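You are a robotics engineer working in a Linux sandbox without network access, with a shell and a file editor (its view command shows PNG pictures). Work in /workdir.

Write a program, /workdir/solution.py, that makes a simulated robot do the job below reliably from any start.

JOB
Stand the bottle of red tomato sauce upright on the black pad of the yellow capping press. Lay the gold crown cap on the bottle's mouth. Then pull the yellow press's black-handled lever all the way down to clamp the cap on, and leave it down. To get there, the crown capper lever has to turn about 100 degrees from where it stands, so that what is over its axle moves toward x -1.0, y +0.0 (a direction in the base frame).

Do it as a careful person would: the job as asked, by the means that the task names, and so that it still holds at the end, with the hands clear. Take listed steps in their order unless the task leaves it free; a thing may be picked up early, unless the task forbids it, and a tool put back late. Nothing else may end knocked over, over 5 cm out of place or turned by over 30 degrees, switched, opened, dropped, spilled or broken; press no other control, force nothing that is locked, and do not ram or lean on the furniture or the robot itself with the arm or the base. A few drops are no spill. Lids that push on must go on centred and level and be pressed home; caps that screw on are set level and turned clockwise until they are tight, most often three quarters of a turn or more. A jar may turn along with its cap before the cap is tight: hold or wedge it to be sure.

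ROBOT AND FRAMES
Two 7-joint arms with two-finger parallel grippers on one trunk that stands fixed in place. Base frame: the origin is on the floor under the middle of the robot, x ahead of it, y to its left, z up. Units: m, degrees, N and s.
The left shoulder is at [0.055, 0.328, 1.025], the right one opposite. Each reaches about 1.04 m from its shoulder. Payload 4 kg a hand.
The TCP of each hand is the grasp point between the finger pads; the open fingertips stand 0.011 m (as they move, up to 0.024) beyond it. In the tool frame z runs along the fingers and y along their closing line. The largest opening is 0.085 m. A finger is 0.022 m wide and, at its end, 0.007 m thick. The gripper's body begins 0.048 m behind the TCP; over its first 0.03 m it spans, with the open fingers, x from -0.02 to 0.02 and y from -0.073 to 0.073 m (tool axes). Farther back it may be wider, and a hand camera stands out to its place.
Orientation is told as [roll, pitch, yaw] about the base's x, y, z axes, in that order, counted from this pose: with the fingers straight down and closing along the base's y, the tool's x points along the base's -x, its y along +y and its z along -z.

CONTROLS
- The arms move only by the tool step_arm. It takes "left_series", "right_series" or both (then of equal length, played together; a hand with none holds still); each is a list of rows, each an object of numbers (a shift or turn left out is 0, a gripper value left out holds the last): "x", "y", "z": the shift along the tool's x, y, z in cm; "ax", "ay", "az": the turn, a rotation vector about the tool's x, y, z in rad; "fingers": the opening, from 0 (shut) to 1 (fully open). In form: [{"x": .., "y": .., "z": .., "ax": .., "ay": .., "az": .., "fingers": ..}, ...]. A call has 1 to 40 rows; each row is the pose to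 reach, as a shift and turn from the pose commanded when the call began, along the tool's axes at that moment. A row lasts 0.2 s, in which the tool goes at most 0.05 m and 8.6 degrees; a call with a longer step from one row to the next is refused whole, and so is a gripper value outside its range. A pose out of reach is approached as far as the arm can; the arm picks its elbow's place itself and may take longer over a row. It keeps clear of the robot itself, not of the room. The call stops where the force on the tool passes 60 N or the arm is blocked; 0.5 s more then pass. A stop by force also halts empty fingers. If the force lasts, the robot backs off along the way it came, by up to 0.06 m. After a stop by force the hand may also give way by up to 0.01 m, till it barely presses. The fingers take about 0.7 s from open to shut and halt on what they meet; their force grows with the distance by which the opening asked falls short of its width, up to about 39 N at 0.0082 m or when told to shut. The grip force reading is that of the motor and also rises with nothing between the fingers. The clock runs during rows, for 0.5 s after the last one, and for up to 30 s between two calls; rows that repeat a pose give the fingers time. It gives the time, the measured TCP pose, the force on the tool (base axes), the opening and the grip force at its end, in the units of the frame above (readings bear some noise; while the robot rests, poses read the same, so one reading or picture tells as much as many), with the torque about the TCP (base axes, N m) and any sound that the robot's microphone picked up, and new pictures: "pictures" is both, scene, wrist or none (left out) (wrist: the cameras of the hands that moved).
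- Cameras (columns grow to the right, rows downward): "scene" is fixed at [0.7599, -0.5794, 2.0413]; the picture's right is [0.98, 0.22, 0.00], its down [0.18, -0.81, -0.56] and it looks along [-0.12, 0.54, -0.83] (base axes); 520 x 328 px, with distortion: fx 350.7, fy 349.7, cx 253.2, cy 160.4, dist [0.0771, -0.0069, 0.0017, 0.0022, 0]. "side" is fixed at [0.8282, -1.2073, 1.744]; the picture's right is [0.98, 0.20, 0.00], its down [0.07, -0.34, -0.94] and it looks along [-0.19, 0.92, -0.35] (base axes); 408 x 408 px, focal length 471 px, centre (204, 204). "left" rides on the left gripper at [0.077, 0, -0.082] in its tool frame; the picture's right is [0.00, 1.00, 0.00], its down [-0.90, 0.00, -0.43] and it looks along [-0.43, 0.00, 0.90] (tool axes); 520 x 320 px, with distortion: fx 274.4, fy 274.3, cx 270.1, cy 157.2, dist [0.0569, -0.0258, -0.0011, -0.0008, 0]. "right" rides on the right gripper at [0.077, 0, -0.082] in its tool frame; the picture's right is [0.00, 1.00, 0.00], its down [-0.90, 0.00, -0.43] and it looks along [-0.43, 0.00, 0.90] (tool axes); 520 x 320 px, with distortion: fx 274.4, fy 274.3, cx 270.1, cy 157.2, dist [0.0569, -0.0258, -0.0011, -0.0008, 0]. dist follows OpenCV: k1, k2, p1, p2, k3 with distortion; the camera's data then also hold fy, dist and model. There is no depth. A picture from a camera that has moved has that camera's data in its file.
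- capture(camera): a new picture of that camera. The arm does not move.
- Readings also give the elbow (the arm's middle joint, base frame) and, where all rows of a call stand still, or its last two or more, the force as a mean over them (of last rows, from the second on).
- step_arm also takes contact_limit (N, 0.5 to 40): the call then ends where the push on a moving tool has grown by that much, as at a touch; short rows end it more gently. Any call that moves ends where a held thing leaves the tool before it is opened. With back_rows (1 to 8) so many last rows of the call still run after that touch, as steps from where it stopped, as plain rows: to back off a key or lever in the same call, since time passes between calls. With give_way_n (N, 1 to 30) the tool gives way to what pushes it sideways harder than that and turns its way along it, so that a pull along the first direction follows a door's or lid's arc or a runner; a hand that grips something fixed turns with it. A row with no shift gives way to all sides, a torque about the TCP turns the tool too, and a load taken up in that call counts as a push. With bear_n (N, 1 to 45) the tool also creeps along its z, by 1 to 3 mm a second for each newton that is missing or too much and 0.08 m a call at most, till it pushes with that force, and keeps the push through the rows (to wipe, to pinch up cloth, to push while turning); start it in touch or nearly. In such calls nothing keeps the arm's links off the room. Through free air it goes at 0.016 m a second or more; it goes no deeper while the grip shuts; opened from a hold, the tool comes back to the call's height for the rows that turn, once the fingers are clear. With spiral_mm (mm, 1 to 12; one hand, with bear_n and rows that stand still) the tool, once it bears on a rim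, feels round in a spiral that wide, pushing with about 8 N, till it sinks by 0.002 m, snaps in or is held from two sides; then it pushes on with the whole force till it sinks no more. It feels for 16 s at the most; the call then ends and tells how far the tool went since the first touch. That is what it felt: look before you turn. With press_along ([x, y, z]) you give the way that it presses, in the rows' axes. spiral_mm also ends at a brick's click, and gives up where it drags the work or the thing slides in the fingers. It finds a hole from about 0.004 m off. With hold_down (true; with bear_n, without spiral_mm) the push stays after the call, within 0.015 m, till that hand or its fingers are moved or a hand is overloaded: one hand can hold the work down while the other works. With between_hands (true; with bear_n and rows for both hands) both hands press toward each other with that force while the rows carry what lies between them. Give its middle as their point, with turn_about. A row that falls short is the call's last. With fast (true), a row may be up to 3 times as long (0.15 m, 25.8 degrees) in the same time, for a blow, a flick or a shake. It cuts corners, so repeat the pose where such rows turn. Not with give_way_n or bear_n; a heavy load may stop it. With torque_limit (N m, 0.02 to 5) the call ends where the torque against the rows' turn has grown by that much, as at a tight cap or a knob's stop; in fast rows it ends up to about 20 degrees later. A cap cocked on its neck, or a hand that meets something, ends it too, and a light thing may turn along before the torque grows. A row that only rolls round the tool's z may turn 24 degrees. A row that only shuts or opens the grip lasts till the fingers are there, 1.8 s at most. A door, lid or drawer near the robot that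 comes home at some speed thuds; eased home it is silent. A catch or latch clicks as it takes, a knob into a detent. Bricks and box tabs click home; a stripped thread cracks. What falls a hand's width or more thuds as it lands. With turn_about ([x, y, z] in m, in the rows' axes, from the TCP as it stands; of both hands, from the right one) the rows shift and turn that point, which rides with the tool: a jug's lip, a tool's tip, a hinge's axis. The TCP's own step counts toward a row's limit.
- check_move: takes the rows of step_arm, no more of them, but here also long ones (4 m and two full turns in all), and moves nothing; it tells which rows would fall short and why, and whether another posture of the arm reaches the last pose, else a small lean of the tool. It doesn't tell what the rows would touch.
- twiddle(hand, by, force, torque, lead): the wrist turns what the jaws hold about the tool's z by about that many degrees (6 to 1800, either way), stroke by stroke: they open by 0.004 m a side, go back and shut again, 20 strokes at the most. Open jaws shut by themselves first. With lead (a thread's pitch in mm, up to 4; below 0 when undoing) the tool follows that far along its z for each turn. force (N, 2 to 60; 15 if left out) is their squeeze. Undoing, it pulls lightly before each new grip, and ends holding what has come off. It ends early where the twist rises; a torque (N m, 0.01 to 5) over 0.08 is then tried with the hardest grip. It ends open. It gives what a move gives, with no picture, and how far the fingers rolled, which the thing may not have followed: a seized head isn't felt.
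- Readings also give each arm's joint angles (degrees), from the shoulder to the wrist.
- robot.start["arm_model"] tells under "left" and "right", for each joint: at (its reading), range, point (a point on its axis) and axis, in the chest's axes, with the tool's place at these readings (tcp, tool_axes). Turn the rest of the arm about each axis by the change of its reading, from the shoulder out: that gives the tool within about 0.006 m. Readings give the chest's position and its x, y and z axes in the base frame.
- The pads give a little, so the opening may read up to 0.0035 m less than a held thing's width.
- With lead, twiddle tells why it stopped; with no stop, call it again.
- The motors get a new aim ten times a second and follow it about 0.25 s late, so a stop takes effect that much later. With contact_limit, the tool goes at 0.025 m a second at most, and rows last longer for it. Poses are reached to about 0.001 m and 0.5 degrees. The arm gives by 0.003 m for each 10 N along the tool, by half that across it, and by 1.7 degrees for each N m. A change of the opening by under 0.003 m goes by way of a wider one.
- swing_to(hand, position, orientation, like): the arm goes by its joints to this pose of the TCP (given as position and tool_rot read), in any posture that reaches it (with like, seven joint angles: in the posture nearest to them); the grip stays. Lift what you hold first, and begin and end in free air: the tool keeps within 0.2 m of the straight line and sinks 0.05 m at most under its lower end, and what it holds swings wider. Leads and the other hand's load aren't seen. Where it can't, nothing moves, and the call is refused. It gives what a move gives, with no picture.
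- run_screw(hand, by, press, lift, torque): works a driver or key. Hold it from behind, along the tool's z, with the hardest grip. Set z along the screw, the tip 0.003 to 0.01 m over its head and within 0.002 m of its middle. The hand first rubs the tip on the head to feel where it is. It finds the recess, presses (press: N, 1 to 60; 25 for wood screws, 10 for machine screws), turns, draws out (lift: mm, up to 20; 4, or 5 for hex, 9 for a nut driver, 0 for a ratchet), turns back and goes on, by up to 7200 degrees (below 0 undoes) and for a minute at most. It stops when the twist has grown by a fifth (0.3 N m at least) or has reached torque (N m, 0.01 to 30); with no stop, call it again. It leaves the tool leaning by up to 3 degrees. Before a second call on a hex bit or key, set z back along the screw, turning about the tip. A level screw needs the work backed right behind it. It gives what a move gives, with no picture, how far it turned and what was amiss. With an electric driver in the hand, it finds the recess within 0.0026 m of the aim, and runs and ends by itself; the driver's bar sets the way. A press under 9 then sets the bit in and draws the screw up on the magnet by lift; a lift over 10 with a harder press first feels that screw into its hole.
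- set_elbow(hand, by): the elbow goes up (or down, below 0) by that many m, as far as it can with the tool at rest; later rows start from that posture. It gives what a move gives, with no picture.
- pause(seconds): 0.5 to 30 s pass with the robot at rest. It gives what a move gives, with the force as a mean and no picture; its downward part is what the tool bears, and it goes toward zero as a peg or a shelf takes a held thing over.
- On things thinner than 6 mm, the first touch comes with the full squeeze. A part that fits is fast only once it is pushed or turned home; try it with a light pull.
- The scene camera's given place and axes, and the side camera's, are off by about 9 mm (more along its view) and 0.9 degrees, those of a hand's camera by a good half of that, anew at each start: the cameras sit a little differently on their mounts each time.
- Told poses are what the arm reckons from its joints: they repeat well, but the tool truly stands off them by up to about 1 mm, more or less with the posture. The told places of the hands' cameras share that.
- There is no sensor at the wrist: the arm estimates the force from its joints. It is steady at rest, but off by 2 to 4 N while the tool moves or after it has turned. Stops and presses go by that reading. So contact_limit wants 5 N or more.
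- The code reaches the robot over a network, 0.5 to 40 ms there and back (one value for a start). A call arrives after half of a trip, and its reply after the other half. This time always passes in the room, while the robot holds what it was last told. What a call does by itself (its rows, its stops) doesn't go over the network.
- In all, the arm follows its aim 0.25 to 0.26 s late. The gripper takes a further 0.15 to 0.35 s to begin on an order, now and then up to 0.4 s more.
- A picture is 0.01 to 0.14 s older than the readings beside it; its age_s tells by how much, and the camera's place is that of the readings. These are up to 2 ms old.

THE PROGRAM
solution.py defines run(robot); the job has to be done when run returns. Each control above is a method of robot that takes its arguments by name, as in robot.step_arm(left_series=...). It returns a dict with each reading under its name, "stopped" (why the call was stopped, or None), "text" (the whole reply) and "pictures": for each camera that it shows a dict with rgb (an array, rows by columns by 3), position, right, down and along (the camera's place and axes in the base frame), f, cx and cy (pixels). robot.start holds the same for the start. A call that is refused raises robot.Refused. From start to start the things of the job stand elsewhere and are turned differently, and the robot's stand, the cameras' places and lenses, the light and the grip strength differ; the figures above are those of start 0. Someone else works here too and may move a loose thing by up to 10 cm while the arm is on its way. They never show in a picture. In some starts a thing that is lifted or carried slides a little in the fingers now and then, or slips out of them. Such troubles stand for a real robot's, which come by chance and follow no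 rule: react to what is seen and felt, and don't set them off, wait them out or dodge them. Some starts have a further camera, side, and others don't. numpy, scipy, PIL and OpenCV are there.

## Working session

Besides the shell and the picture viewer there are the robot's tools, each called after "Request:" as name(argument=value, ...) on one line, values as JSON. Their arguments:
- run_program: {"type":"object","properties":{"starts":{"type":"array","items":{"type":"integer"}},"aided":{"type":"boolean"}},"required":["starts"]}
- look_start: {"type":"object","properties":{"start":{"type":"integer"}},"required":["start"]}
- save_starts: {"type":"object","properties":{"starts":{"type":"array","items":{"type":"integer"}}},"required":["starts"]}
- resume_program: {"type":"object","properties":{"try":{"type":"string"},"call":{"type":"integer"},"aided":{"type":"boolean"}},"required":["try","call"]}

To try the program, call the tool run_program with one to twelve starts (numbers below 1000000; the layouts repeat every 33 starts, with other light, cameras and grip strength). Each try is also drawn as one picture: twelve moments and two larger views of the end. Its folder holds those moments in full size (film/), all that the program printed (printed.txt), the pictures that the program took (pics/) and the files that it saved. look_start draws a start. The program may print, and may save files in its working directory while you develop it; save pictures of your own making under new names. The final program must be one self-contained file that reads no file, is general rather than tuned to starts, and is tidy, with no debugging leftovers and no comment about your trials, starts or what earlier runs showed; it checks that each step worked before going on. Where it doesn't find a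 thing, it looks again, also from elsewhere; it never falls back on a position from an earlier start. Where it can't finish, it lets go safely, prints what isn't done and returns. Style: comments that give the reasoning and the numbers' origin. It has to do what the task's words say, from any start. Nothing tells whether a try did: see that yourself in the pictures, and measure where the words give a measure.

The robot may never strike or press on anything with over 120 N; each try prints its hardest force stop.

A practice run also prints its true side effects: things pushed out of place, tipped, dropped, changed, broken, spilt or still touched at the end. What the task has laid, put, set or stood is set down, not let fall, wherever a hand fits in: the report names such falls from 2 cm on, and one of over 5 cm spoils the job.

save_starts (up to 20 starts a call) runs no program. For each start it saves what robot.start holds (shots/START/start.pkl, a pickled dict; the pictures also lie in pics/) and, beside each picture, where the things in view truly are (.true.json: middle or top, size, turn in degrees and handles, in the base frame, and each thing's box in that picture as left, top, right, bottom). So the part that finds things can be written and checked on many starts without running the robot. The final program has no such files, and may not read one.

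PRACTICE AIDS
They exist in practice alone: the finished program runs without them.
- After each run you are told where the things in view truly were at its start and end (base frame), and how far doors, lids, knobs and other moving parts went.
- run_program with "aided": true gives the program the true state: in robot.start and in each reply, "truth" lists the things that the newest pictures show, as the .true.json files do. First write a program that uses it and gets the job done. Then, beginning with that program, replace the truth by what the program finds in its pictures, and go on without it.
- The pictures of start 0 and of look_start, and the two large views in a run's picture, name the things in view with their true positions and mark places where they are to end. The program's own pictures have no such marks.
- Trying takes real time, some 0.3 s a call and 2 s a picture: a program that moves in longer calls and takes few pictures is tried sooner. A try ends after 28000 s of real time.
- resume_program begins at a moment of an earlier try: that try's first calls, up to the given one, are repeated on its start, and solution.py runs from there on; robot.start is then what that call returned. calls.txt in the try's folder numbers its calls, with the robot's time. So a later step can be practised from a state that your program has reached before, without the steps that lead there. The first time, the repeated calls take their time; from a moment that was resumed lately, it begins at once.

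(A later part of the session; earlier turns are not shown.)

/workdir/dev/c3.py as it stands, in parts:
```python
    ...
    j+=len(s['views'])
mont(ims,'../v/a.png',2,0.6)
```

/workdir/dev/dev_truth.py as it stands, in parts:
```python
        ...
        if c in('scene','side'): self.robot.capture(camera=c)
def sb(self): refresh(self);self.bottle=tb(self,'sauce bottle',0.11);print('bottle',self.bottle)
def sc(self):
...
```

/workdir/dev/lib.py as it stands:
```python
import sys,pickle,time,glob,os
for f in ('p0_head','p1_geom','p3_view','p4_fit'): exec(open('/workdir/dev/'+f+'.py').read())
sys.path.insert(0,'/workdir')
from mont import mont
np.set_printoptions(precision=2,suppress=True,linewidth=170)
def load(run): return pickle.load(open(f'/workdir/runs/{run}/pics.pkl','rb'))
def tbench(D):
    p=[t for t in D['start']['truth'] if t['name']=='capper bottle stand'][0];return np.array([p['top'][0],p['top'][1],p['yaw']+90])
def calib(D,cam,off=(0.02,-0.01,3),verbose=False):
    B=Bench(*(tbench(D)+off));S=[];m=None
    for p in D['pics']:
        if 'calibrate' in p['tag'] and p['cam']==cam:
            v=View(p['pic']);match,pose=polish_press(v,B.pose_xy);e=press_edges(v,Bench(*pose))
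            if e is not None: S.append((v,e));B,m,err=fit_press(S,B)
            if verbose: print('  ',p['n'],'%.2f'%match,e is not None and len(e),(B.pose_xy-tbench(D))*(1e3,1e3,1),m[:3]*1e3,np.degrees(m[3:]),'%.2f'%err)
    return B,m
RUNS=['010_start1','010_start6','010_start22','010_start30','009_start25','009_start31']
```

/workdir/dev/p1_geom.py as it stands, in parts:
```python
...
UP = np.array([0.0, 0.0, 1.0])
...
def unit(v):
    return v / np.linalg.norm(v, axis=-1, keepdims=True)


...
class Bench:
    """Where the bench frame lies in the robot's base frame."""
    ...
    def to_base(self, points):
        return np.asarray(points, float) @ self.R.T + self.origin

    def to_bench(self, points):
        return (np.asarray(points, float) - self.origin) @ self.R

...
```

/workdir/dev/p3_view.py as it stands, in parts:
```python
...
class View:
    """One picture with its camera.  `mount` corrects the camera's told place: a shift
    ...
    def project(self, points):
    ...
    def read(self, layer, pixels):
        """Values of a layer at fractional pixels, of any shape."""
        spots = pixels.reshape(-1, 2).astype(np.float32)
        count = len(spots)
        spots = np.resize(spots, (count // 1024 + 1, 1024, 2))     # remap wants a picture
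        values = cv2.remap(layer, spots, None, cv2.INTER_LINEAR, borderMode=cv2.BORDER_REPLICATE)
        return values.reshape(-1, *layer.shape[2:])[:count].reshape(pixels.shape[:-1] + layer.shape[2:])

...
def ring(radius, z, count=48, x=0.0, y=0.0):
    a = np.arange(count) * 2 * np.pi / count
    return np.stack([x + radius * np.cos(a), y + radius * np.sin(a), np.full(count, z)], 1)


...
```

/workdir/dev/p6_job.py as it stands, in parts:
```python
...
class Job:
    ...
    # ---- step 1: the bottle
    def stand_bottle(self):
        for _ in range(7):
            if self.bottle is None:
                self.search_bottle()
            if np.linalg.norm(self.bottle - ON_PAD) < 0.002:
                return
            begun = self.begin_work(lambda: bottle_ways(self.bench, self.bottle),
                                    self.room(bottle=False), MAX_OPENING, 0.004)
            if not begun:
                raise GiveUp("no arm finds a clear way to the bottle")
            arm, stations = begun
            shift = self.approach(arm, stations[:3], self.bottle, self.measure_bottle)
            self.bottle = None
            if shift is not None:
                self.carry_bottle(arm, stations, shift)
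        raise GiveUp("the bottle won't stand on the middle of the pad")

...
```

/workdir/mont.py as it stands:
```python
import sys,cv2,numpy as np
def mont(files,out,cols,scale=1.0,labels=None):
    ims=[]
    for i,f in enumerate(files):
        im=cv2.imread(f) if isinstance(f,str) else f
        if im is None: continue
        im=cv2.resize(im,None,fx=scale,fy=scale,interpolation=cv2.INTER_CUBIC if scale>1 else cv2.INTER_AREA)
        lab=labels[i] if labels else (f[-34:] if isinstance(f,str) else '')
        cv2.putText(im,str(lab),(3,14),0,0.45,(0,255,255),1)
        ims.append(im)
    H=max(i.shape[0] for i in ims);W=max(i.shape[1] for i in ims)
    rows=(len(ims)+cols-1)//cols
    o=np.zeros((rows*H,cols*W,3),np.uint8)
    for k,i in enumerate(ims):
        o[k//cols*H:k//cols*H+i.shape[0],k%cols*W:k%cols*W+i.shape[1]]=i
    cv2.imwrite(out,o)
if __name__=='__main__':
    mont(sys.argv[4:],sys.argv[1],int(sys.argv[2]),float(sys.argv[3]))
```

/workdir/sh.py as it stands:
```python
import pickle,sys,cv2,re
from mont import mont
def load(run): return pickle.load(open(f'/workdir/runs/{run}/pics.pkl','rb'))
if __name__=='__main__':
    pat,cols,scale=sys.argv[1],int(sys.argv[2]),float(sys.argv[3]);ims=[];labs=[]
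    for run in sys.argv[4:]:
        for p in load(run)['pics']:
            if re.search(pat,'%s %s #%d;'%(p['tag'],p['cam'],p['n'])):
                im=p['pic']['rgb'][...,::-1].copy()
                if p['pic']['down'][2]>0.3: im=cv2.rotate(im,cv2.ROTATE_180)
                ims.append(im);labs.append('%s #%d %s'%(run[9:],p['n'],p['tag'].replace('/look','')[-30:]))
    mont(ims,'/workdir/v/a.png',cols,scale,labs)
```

```bash
cd /workdir/dev; cat > b1.py <<'E'
from lib import *
ims=[]
for r in RUNS[:4]:
    D=load(r);TB=Bench(*tbench(D));C={}
    k=0
    for p in D['pics']:
        if 'stand_bottle' in p['tag'] and p['cam'] in('left','right') and 'sauce bottle' in p['truth']:
            if p['cam'] not in C: C[p['cam']]=calib(D,p['cam'])
            B,m=C[p['cam']];v=View(p['pic'],m);f=B.to_base(TB.to_bench(p['truth']['sauce bottle']['centre'])-0.11*UP)
            k+=1
            if k not in(1,2,4): continue
            side=unit(np.cross(f-v.position,UP))
            u,z=np.meshgrid(np.arange(-0.04,0.04,0.00025),np.arange(0.235,-0.015,-0.00025))
            im=v.read(v.rgb,v.project(f+u[...,None]*side+z[...,None]*UP))[...,::-1].astype(np.uint8).copy()
            for zz in range(0,230,10):
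                y=int((235-zz)*4);cv2.line(im,(0,y),(12,y),(255,0,0),1);cv2.putText(im,str(zz),(14,y+4),0,0.35,(255,0,0),1)
            for uu in (-31,-28,-14,0,14,28,31):
                for y in range(0,1000,40): cv2.line(im,(160+4*uu,y),(160+4*uu,y+6),(255,255,0),1)
            ims.append(im)
mont([ims[i] for i in (0,1,3,4,7,9)],'../v/a.png',6,1)
E
python3 b1.py
```

```text
(no output)
```

View /workdir/v/a.png

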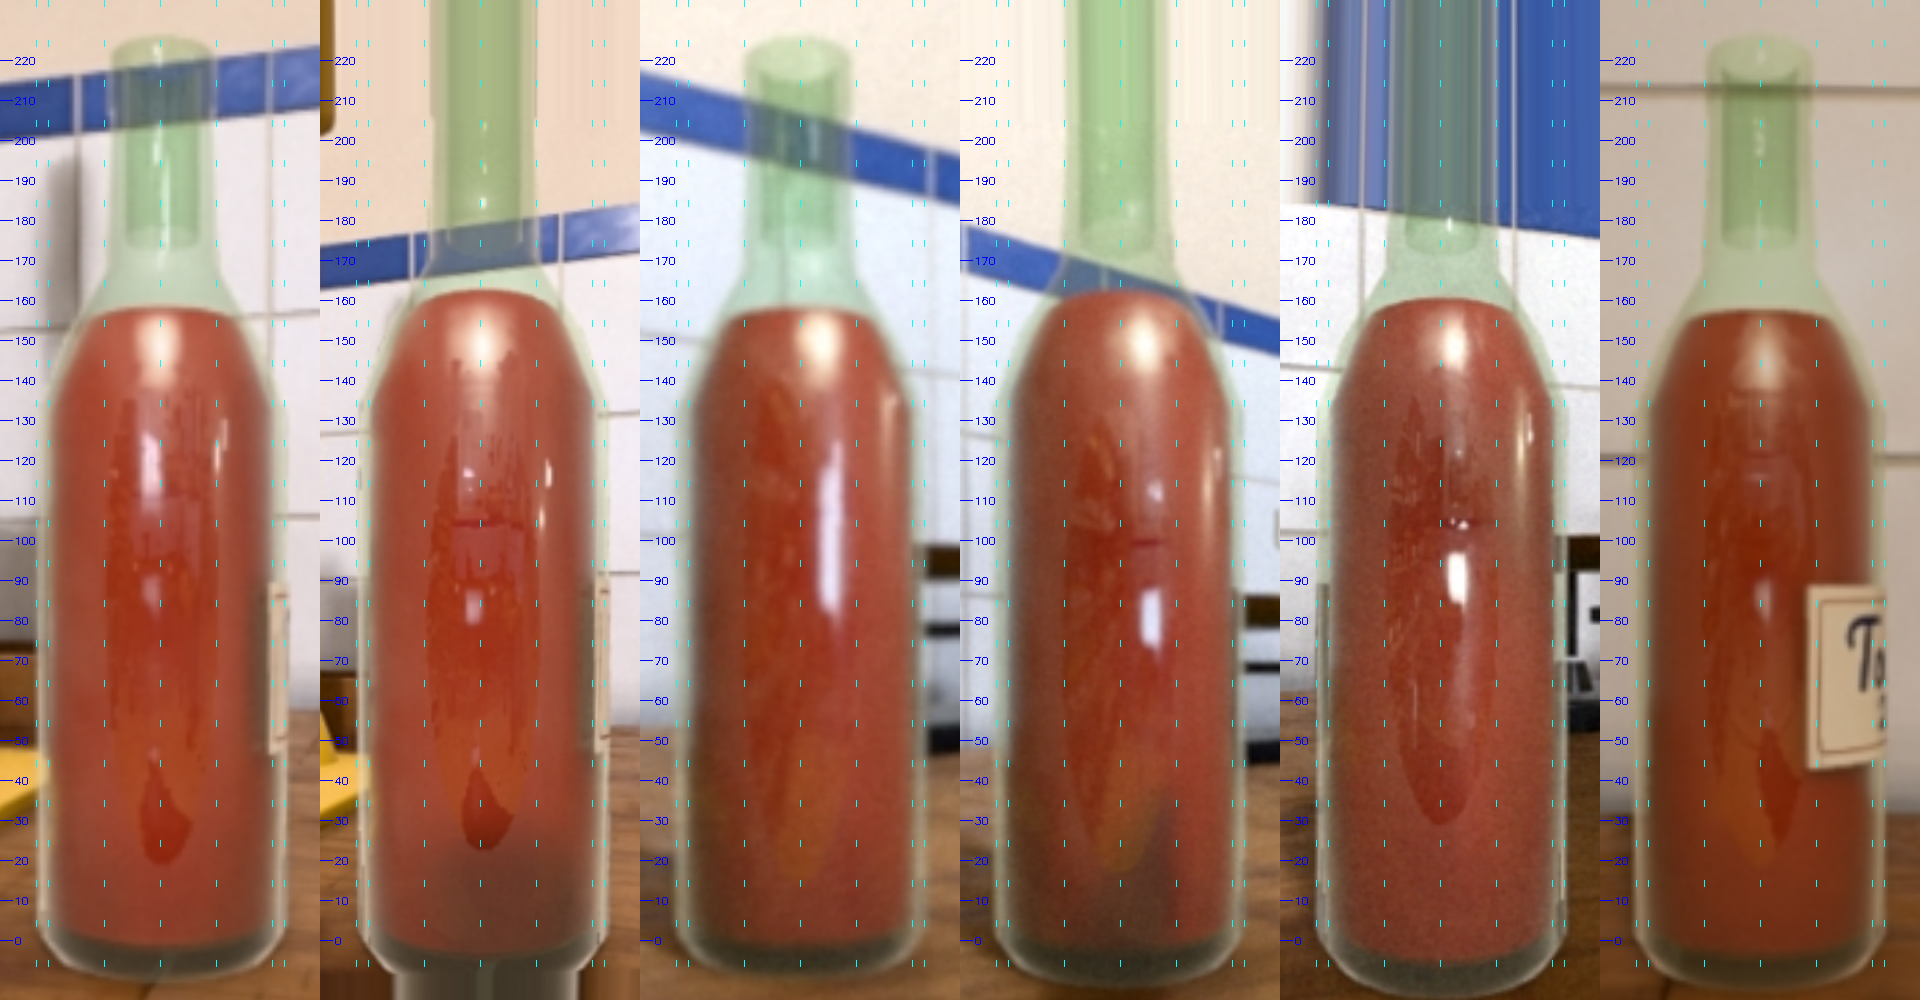

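```bash
cd /workdir; python3 sh.py 'lay_cap.* (left|right) #' 4 0.95 010_start1 010_start6
```

```text
(no output)
```

View /workdir/v/a.png

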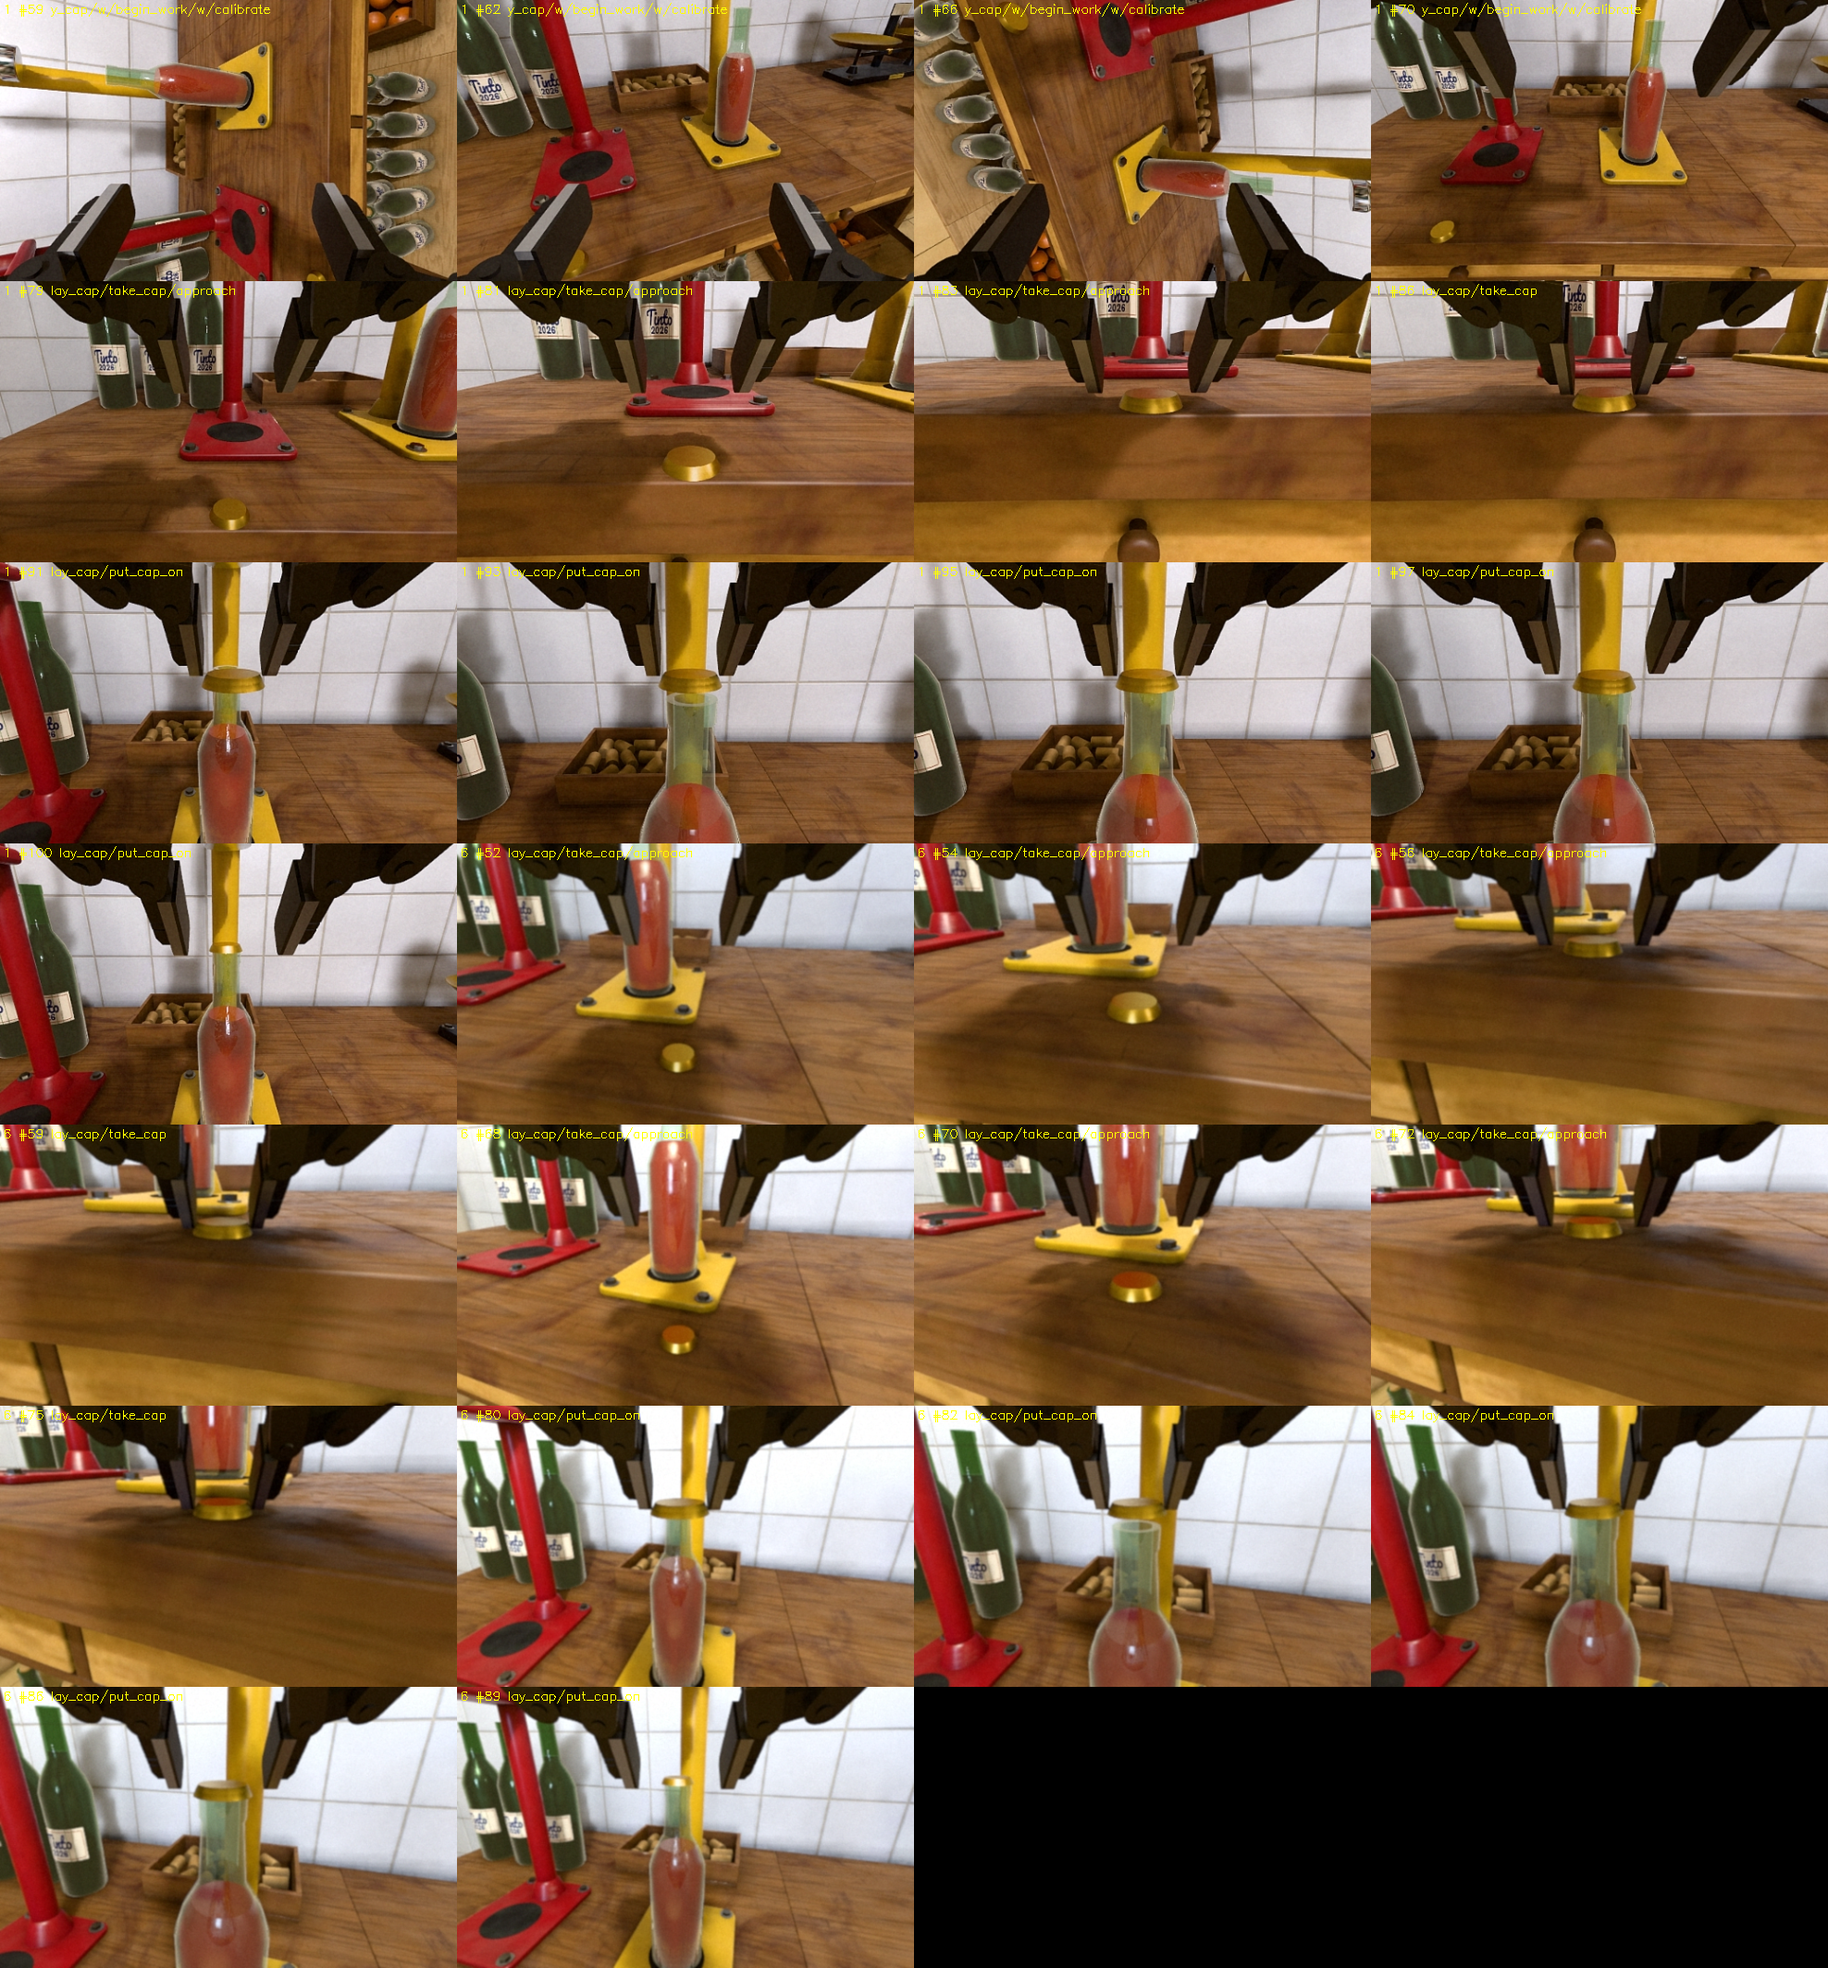

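```bash
cd /workdir/dev; cat > k1.py <<'E'
from lib import *
ims=[]
for r,ns in (('010_start1',(79,81,83,93,97,100)),('010_start6',(68,70,72,82,86,89))):
    D=load(r);TB=Bench(*tbench(D));C={}
    for p in D['pics']:
        if p['n'] in ns and 'crown cap' in p['truth']:
            if p['cam'] not in C: C[p['cam']]=calib(D,p['cam'])
            B,m=C[p['cam']];v=View(p['pic'],m);f=B.to_base(TB.to_bench(p['truth']['crown cap']['centre'])-0.003*UP)
            c=v.project(f);s=0.05*v.focal[0]/np.linalg.norm(f-v.position)/480
            u,w=np.meshgrid(np.arange(-240,240),np.arange(-180,180));px=c-np.stack([u,w],-1)*s
            im=v.read(v.rgb,px)[...,::-1].astype(np.uint8).copy()
            for q in np.vstack([ring(.0157,0,36),ring(.013,.006,36)]):
                a=(c-v.project(f+q))/s+(240,180);cv2.circle(im,tuple(a.astype(int)),1,(255,255,0),-1)
            ims.append(im)
mont(ims,'../v/a.png',3,1)
E
python3 k1.py; ls ../runs/007_start0 ../runs/007_start0/pics | head -50
```

```text
../runs/007_start0:
calls.txt
film
film.png
pics
pics.pkl
printed.txt
solution.py

../runs/007_start0/pics:
000_left.json
000_left.png
000_right.json
000_right.png
000_scene.json
000_scene.png
000_side.json
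000_side.png
010_right.json
010_right.png
013_right.json
013_right.png
018_right.json
018_right.png
021_right.json
021_right.png
025_right.json
025_right.png
028_right.json
028_right.png
032_right.json
032_right.png
035_right.json
035_right.png
052_right.json
052_right.png
058_right.json
058_right.png
062_right.json
062_right.png
065_right.json
065_right.png
070_right.json
070_right.png
073_right.json
073_right.png
077_right.json
077_right.png
080_right.json
080_right.png
```

View /workdir/v/a.png

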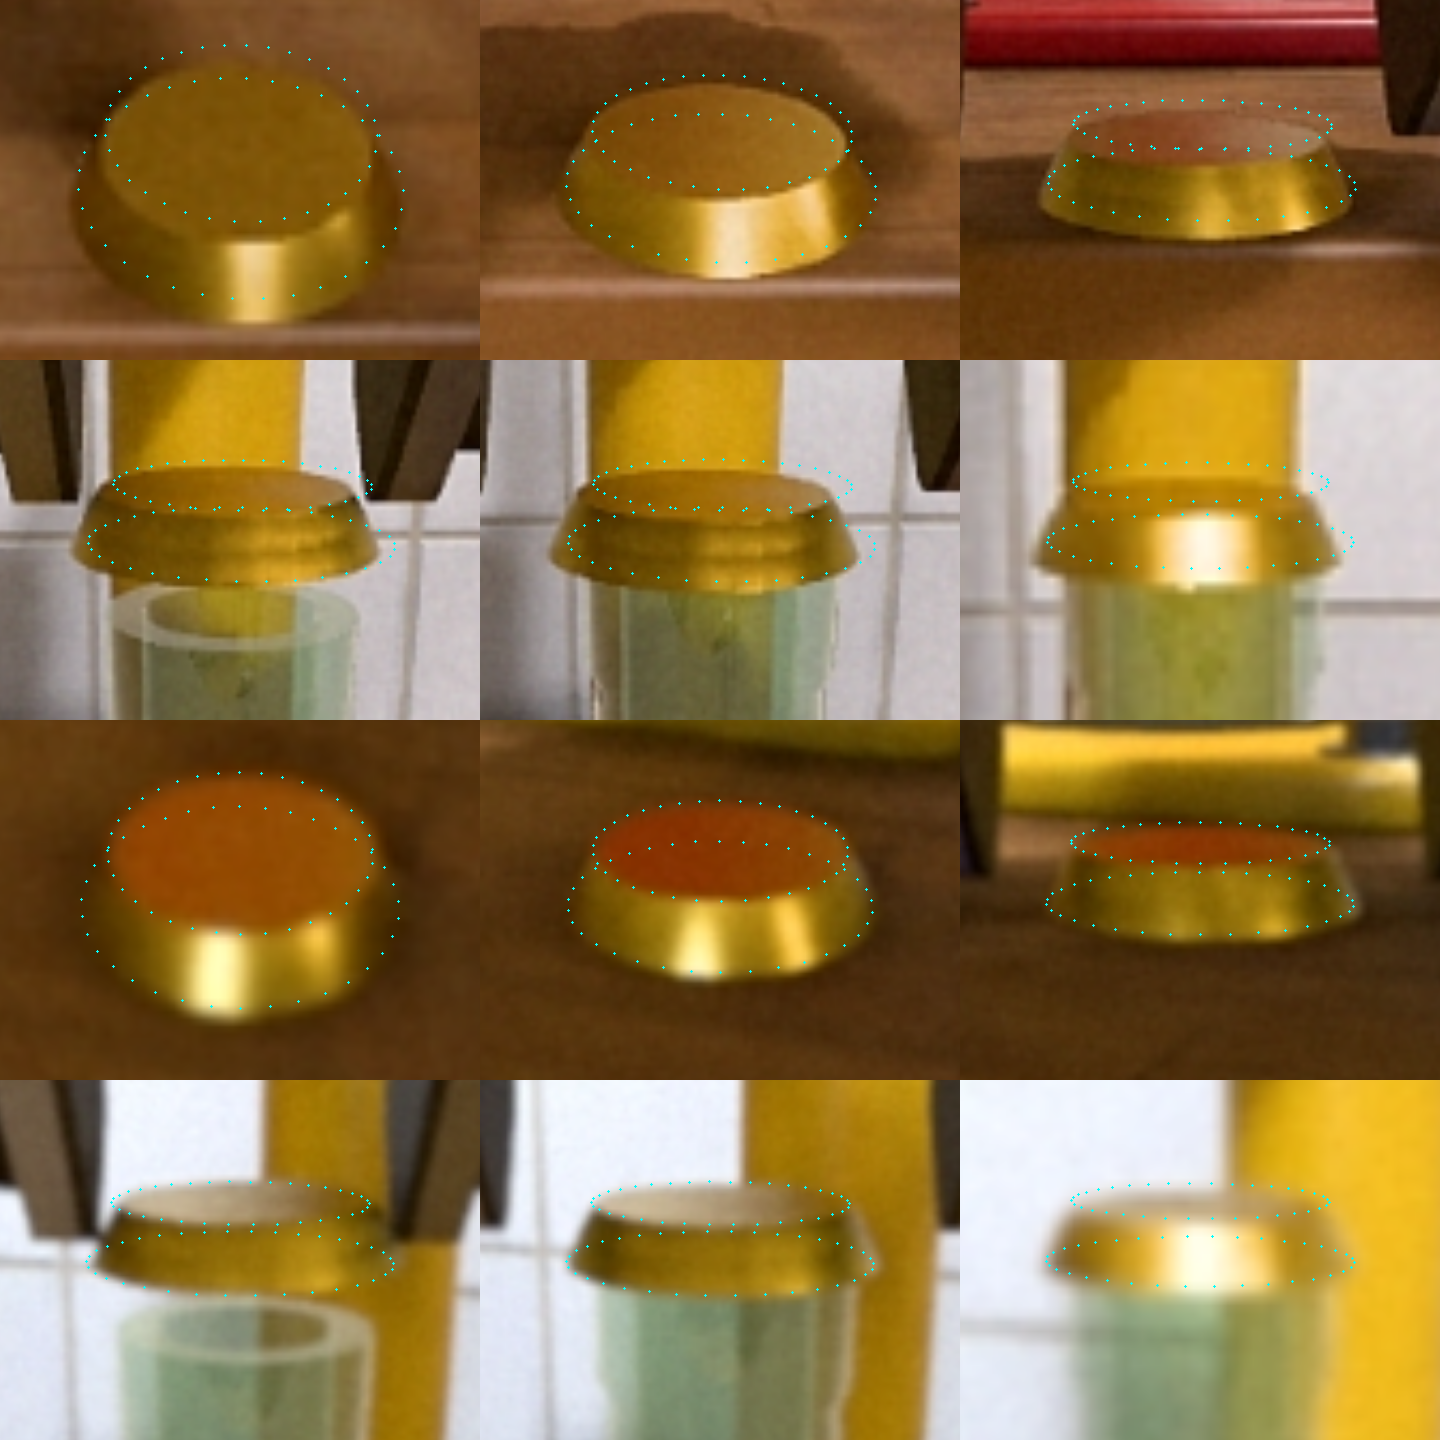

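```bash
cd /workdir/dev; cat > b2.py <<'E'
from lib import *
ims=[]
for r in RUNS[:4]:
    D=load(r);k=0
    for p in D['pics']:
        if 'stand_bottle' in p['tag'] and p['cam'] in('left','right'):
            k+=1
            if k>4: break
            v=View(p['pic']);t=np.clip(128+v.tint*500,0,255).astype(np.uint8)
            ims.append(cv2.rotate(cv2.applyColorMap(t,cv2.COLORMAP_TURBO),cv2.ROTATE_180))
bar=cv2.applyColorMap(np.tile(np.linspace(0,255,520).astype(np.uint8),(20,1)),cv2.COLORMAP_TURBO)
for x in (-.2,-.1,0,.1,.2): cv2.putText(bar,str(x),(int((128+x*500)/255*520),15),0,0.5,(255,255,255),1)
ims[-1][-20:]=bar
mont(ims,'../v/a.png',4,0.85)
E
python3 b2.py
```

```text
(no output)
```

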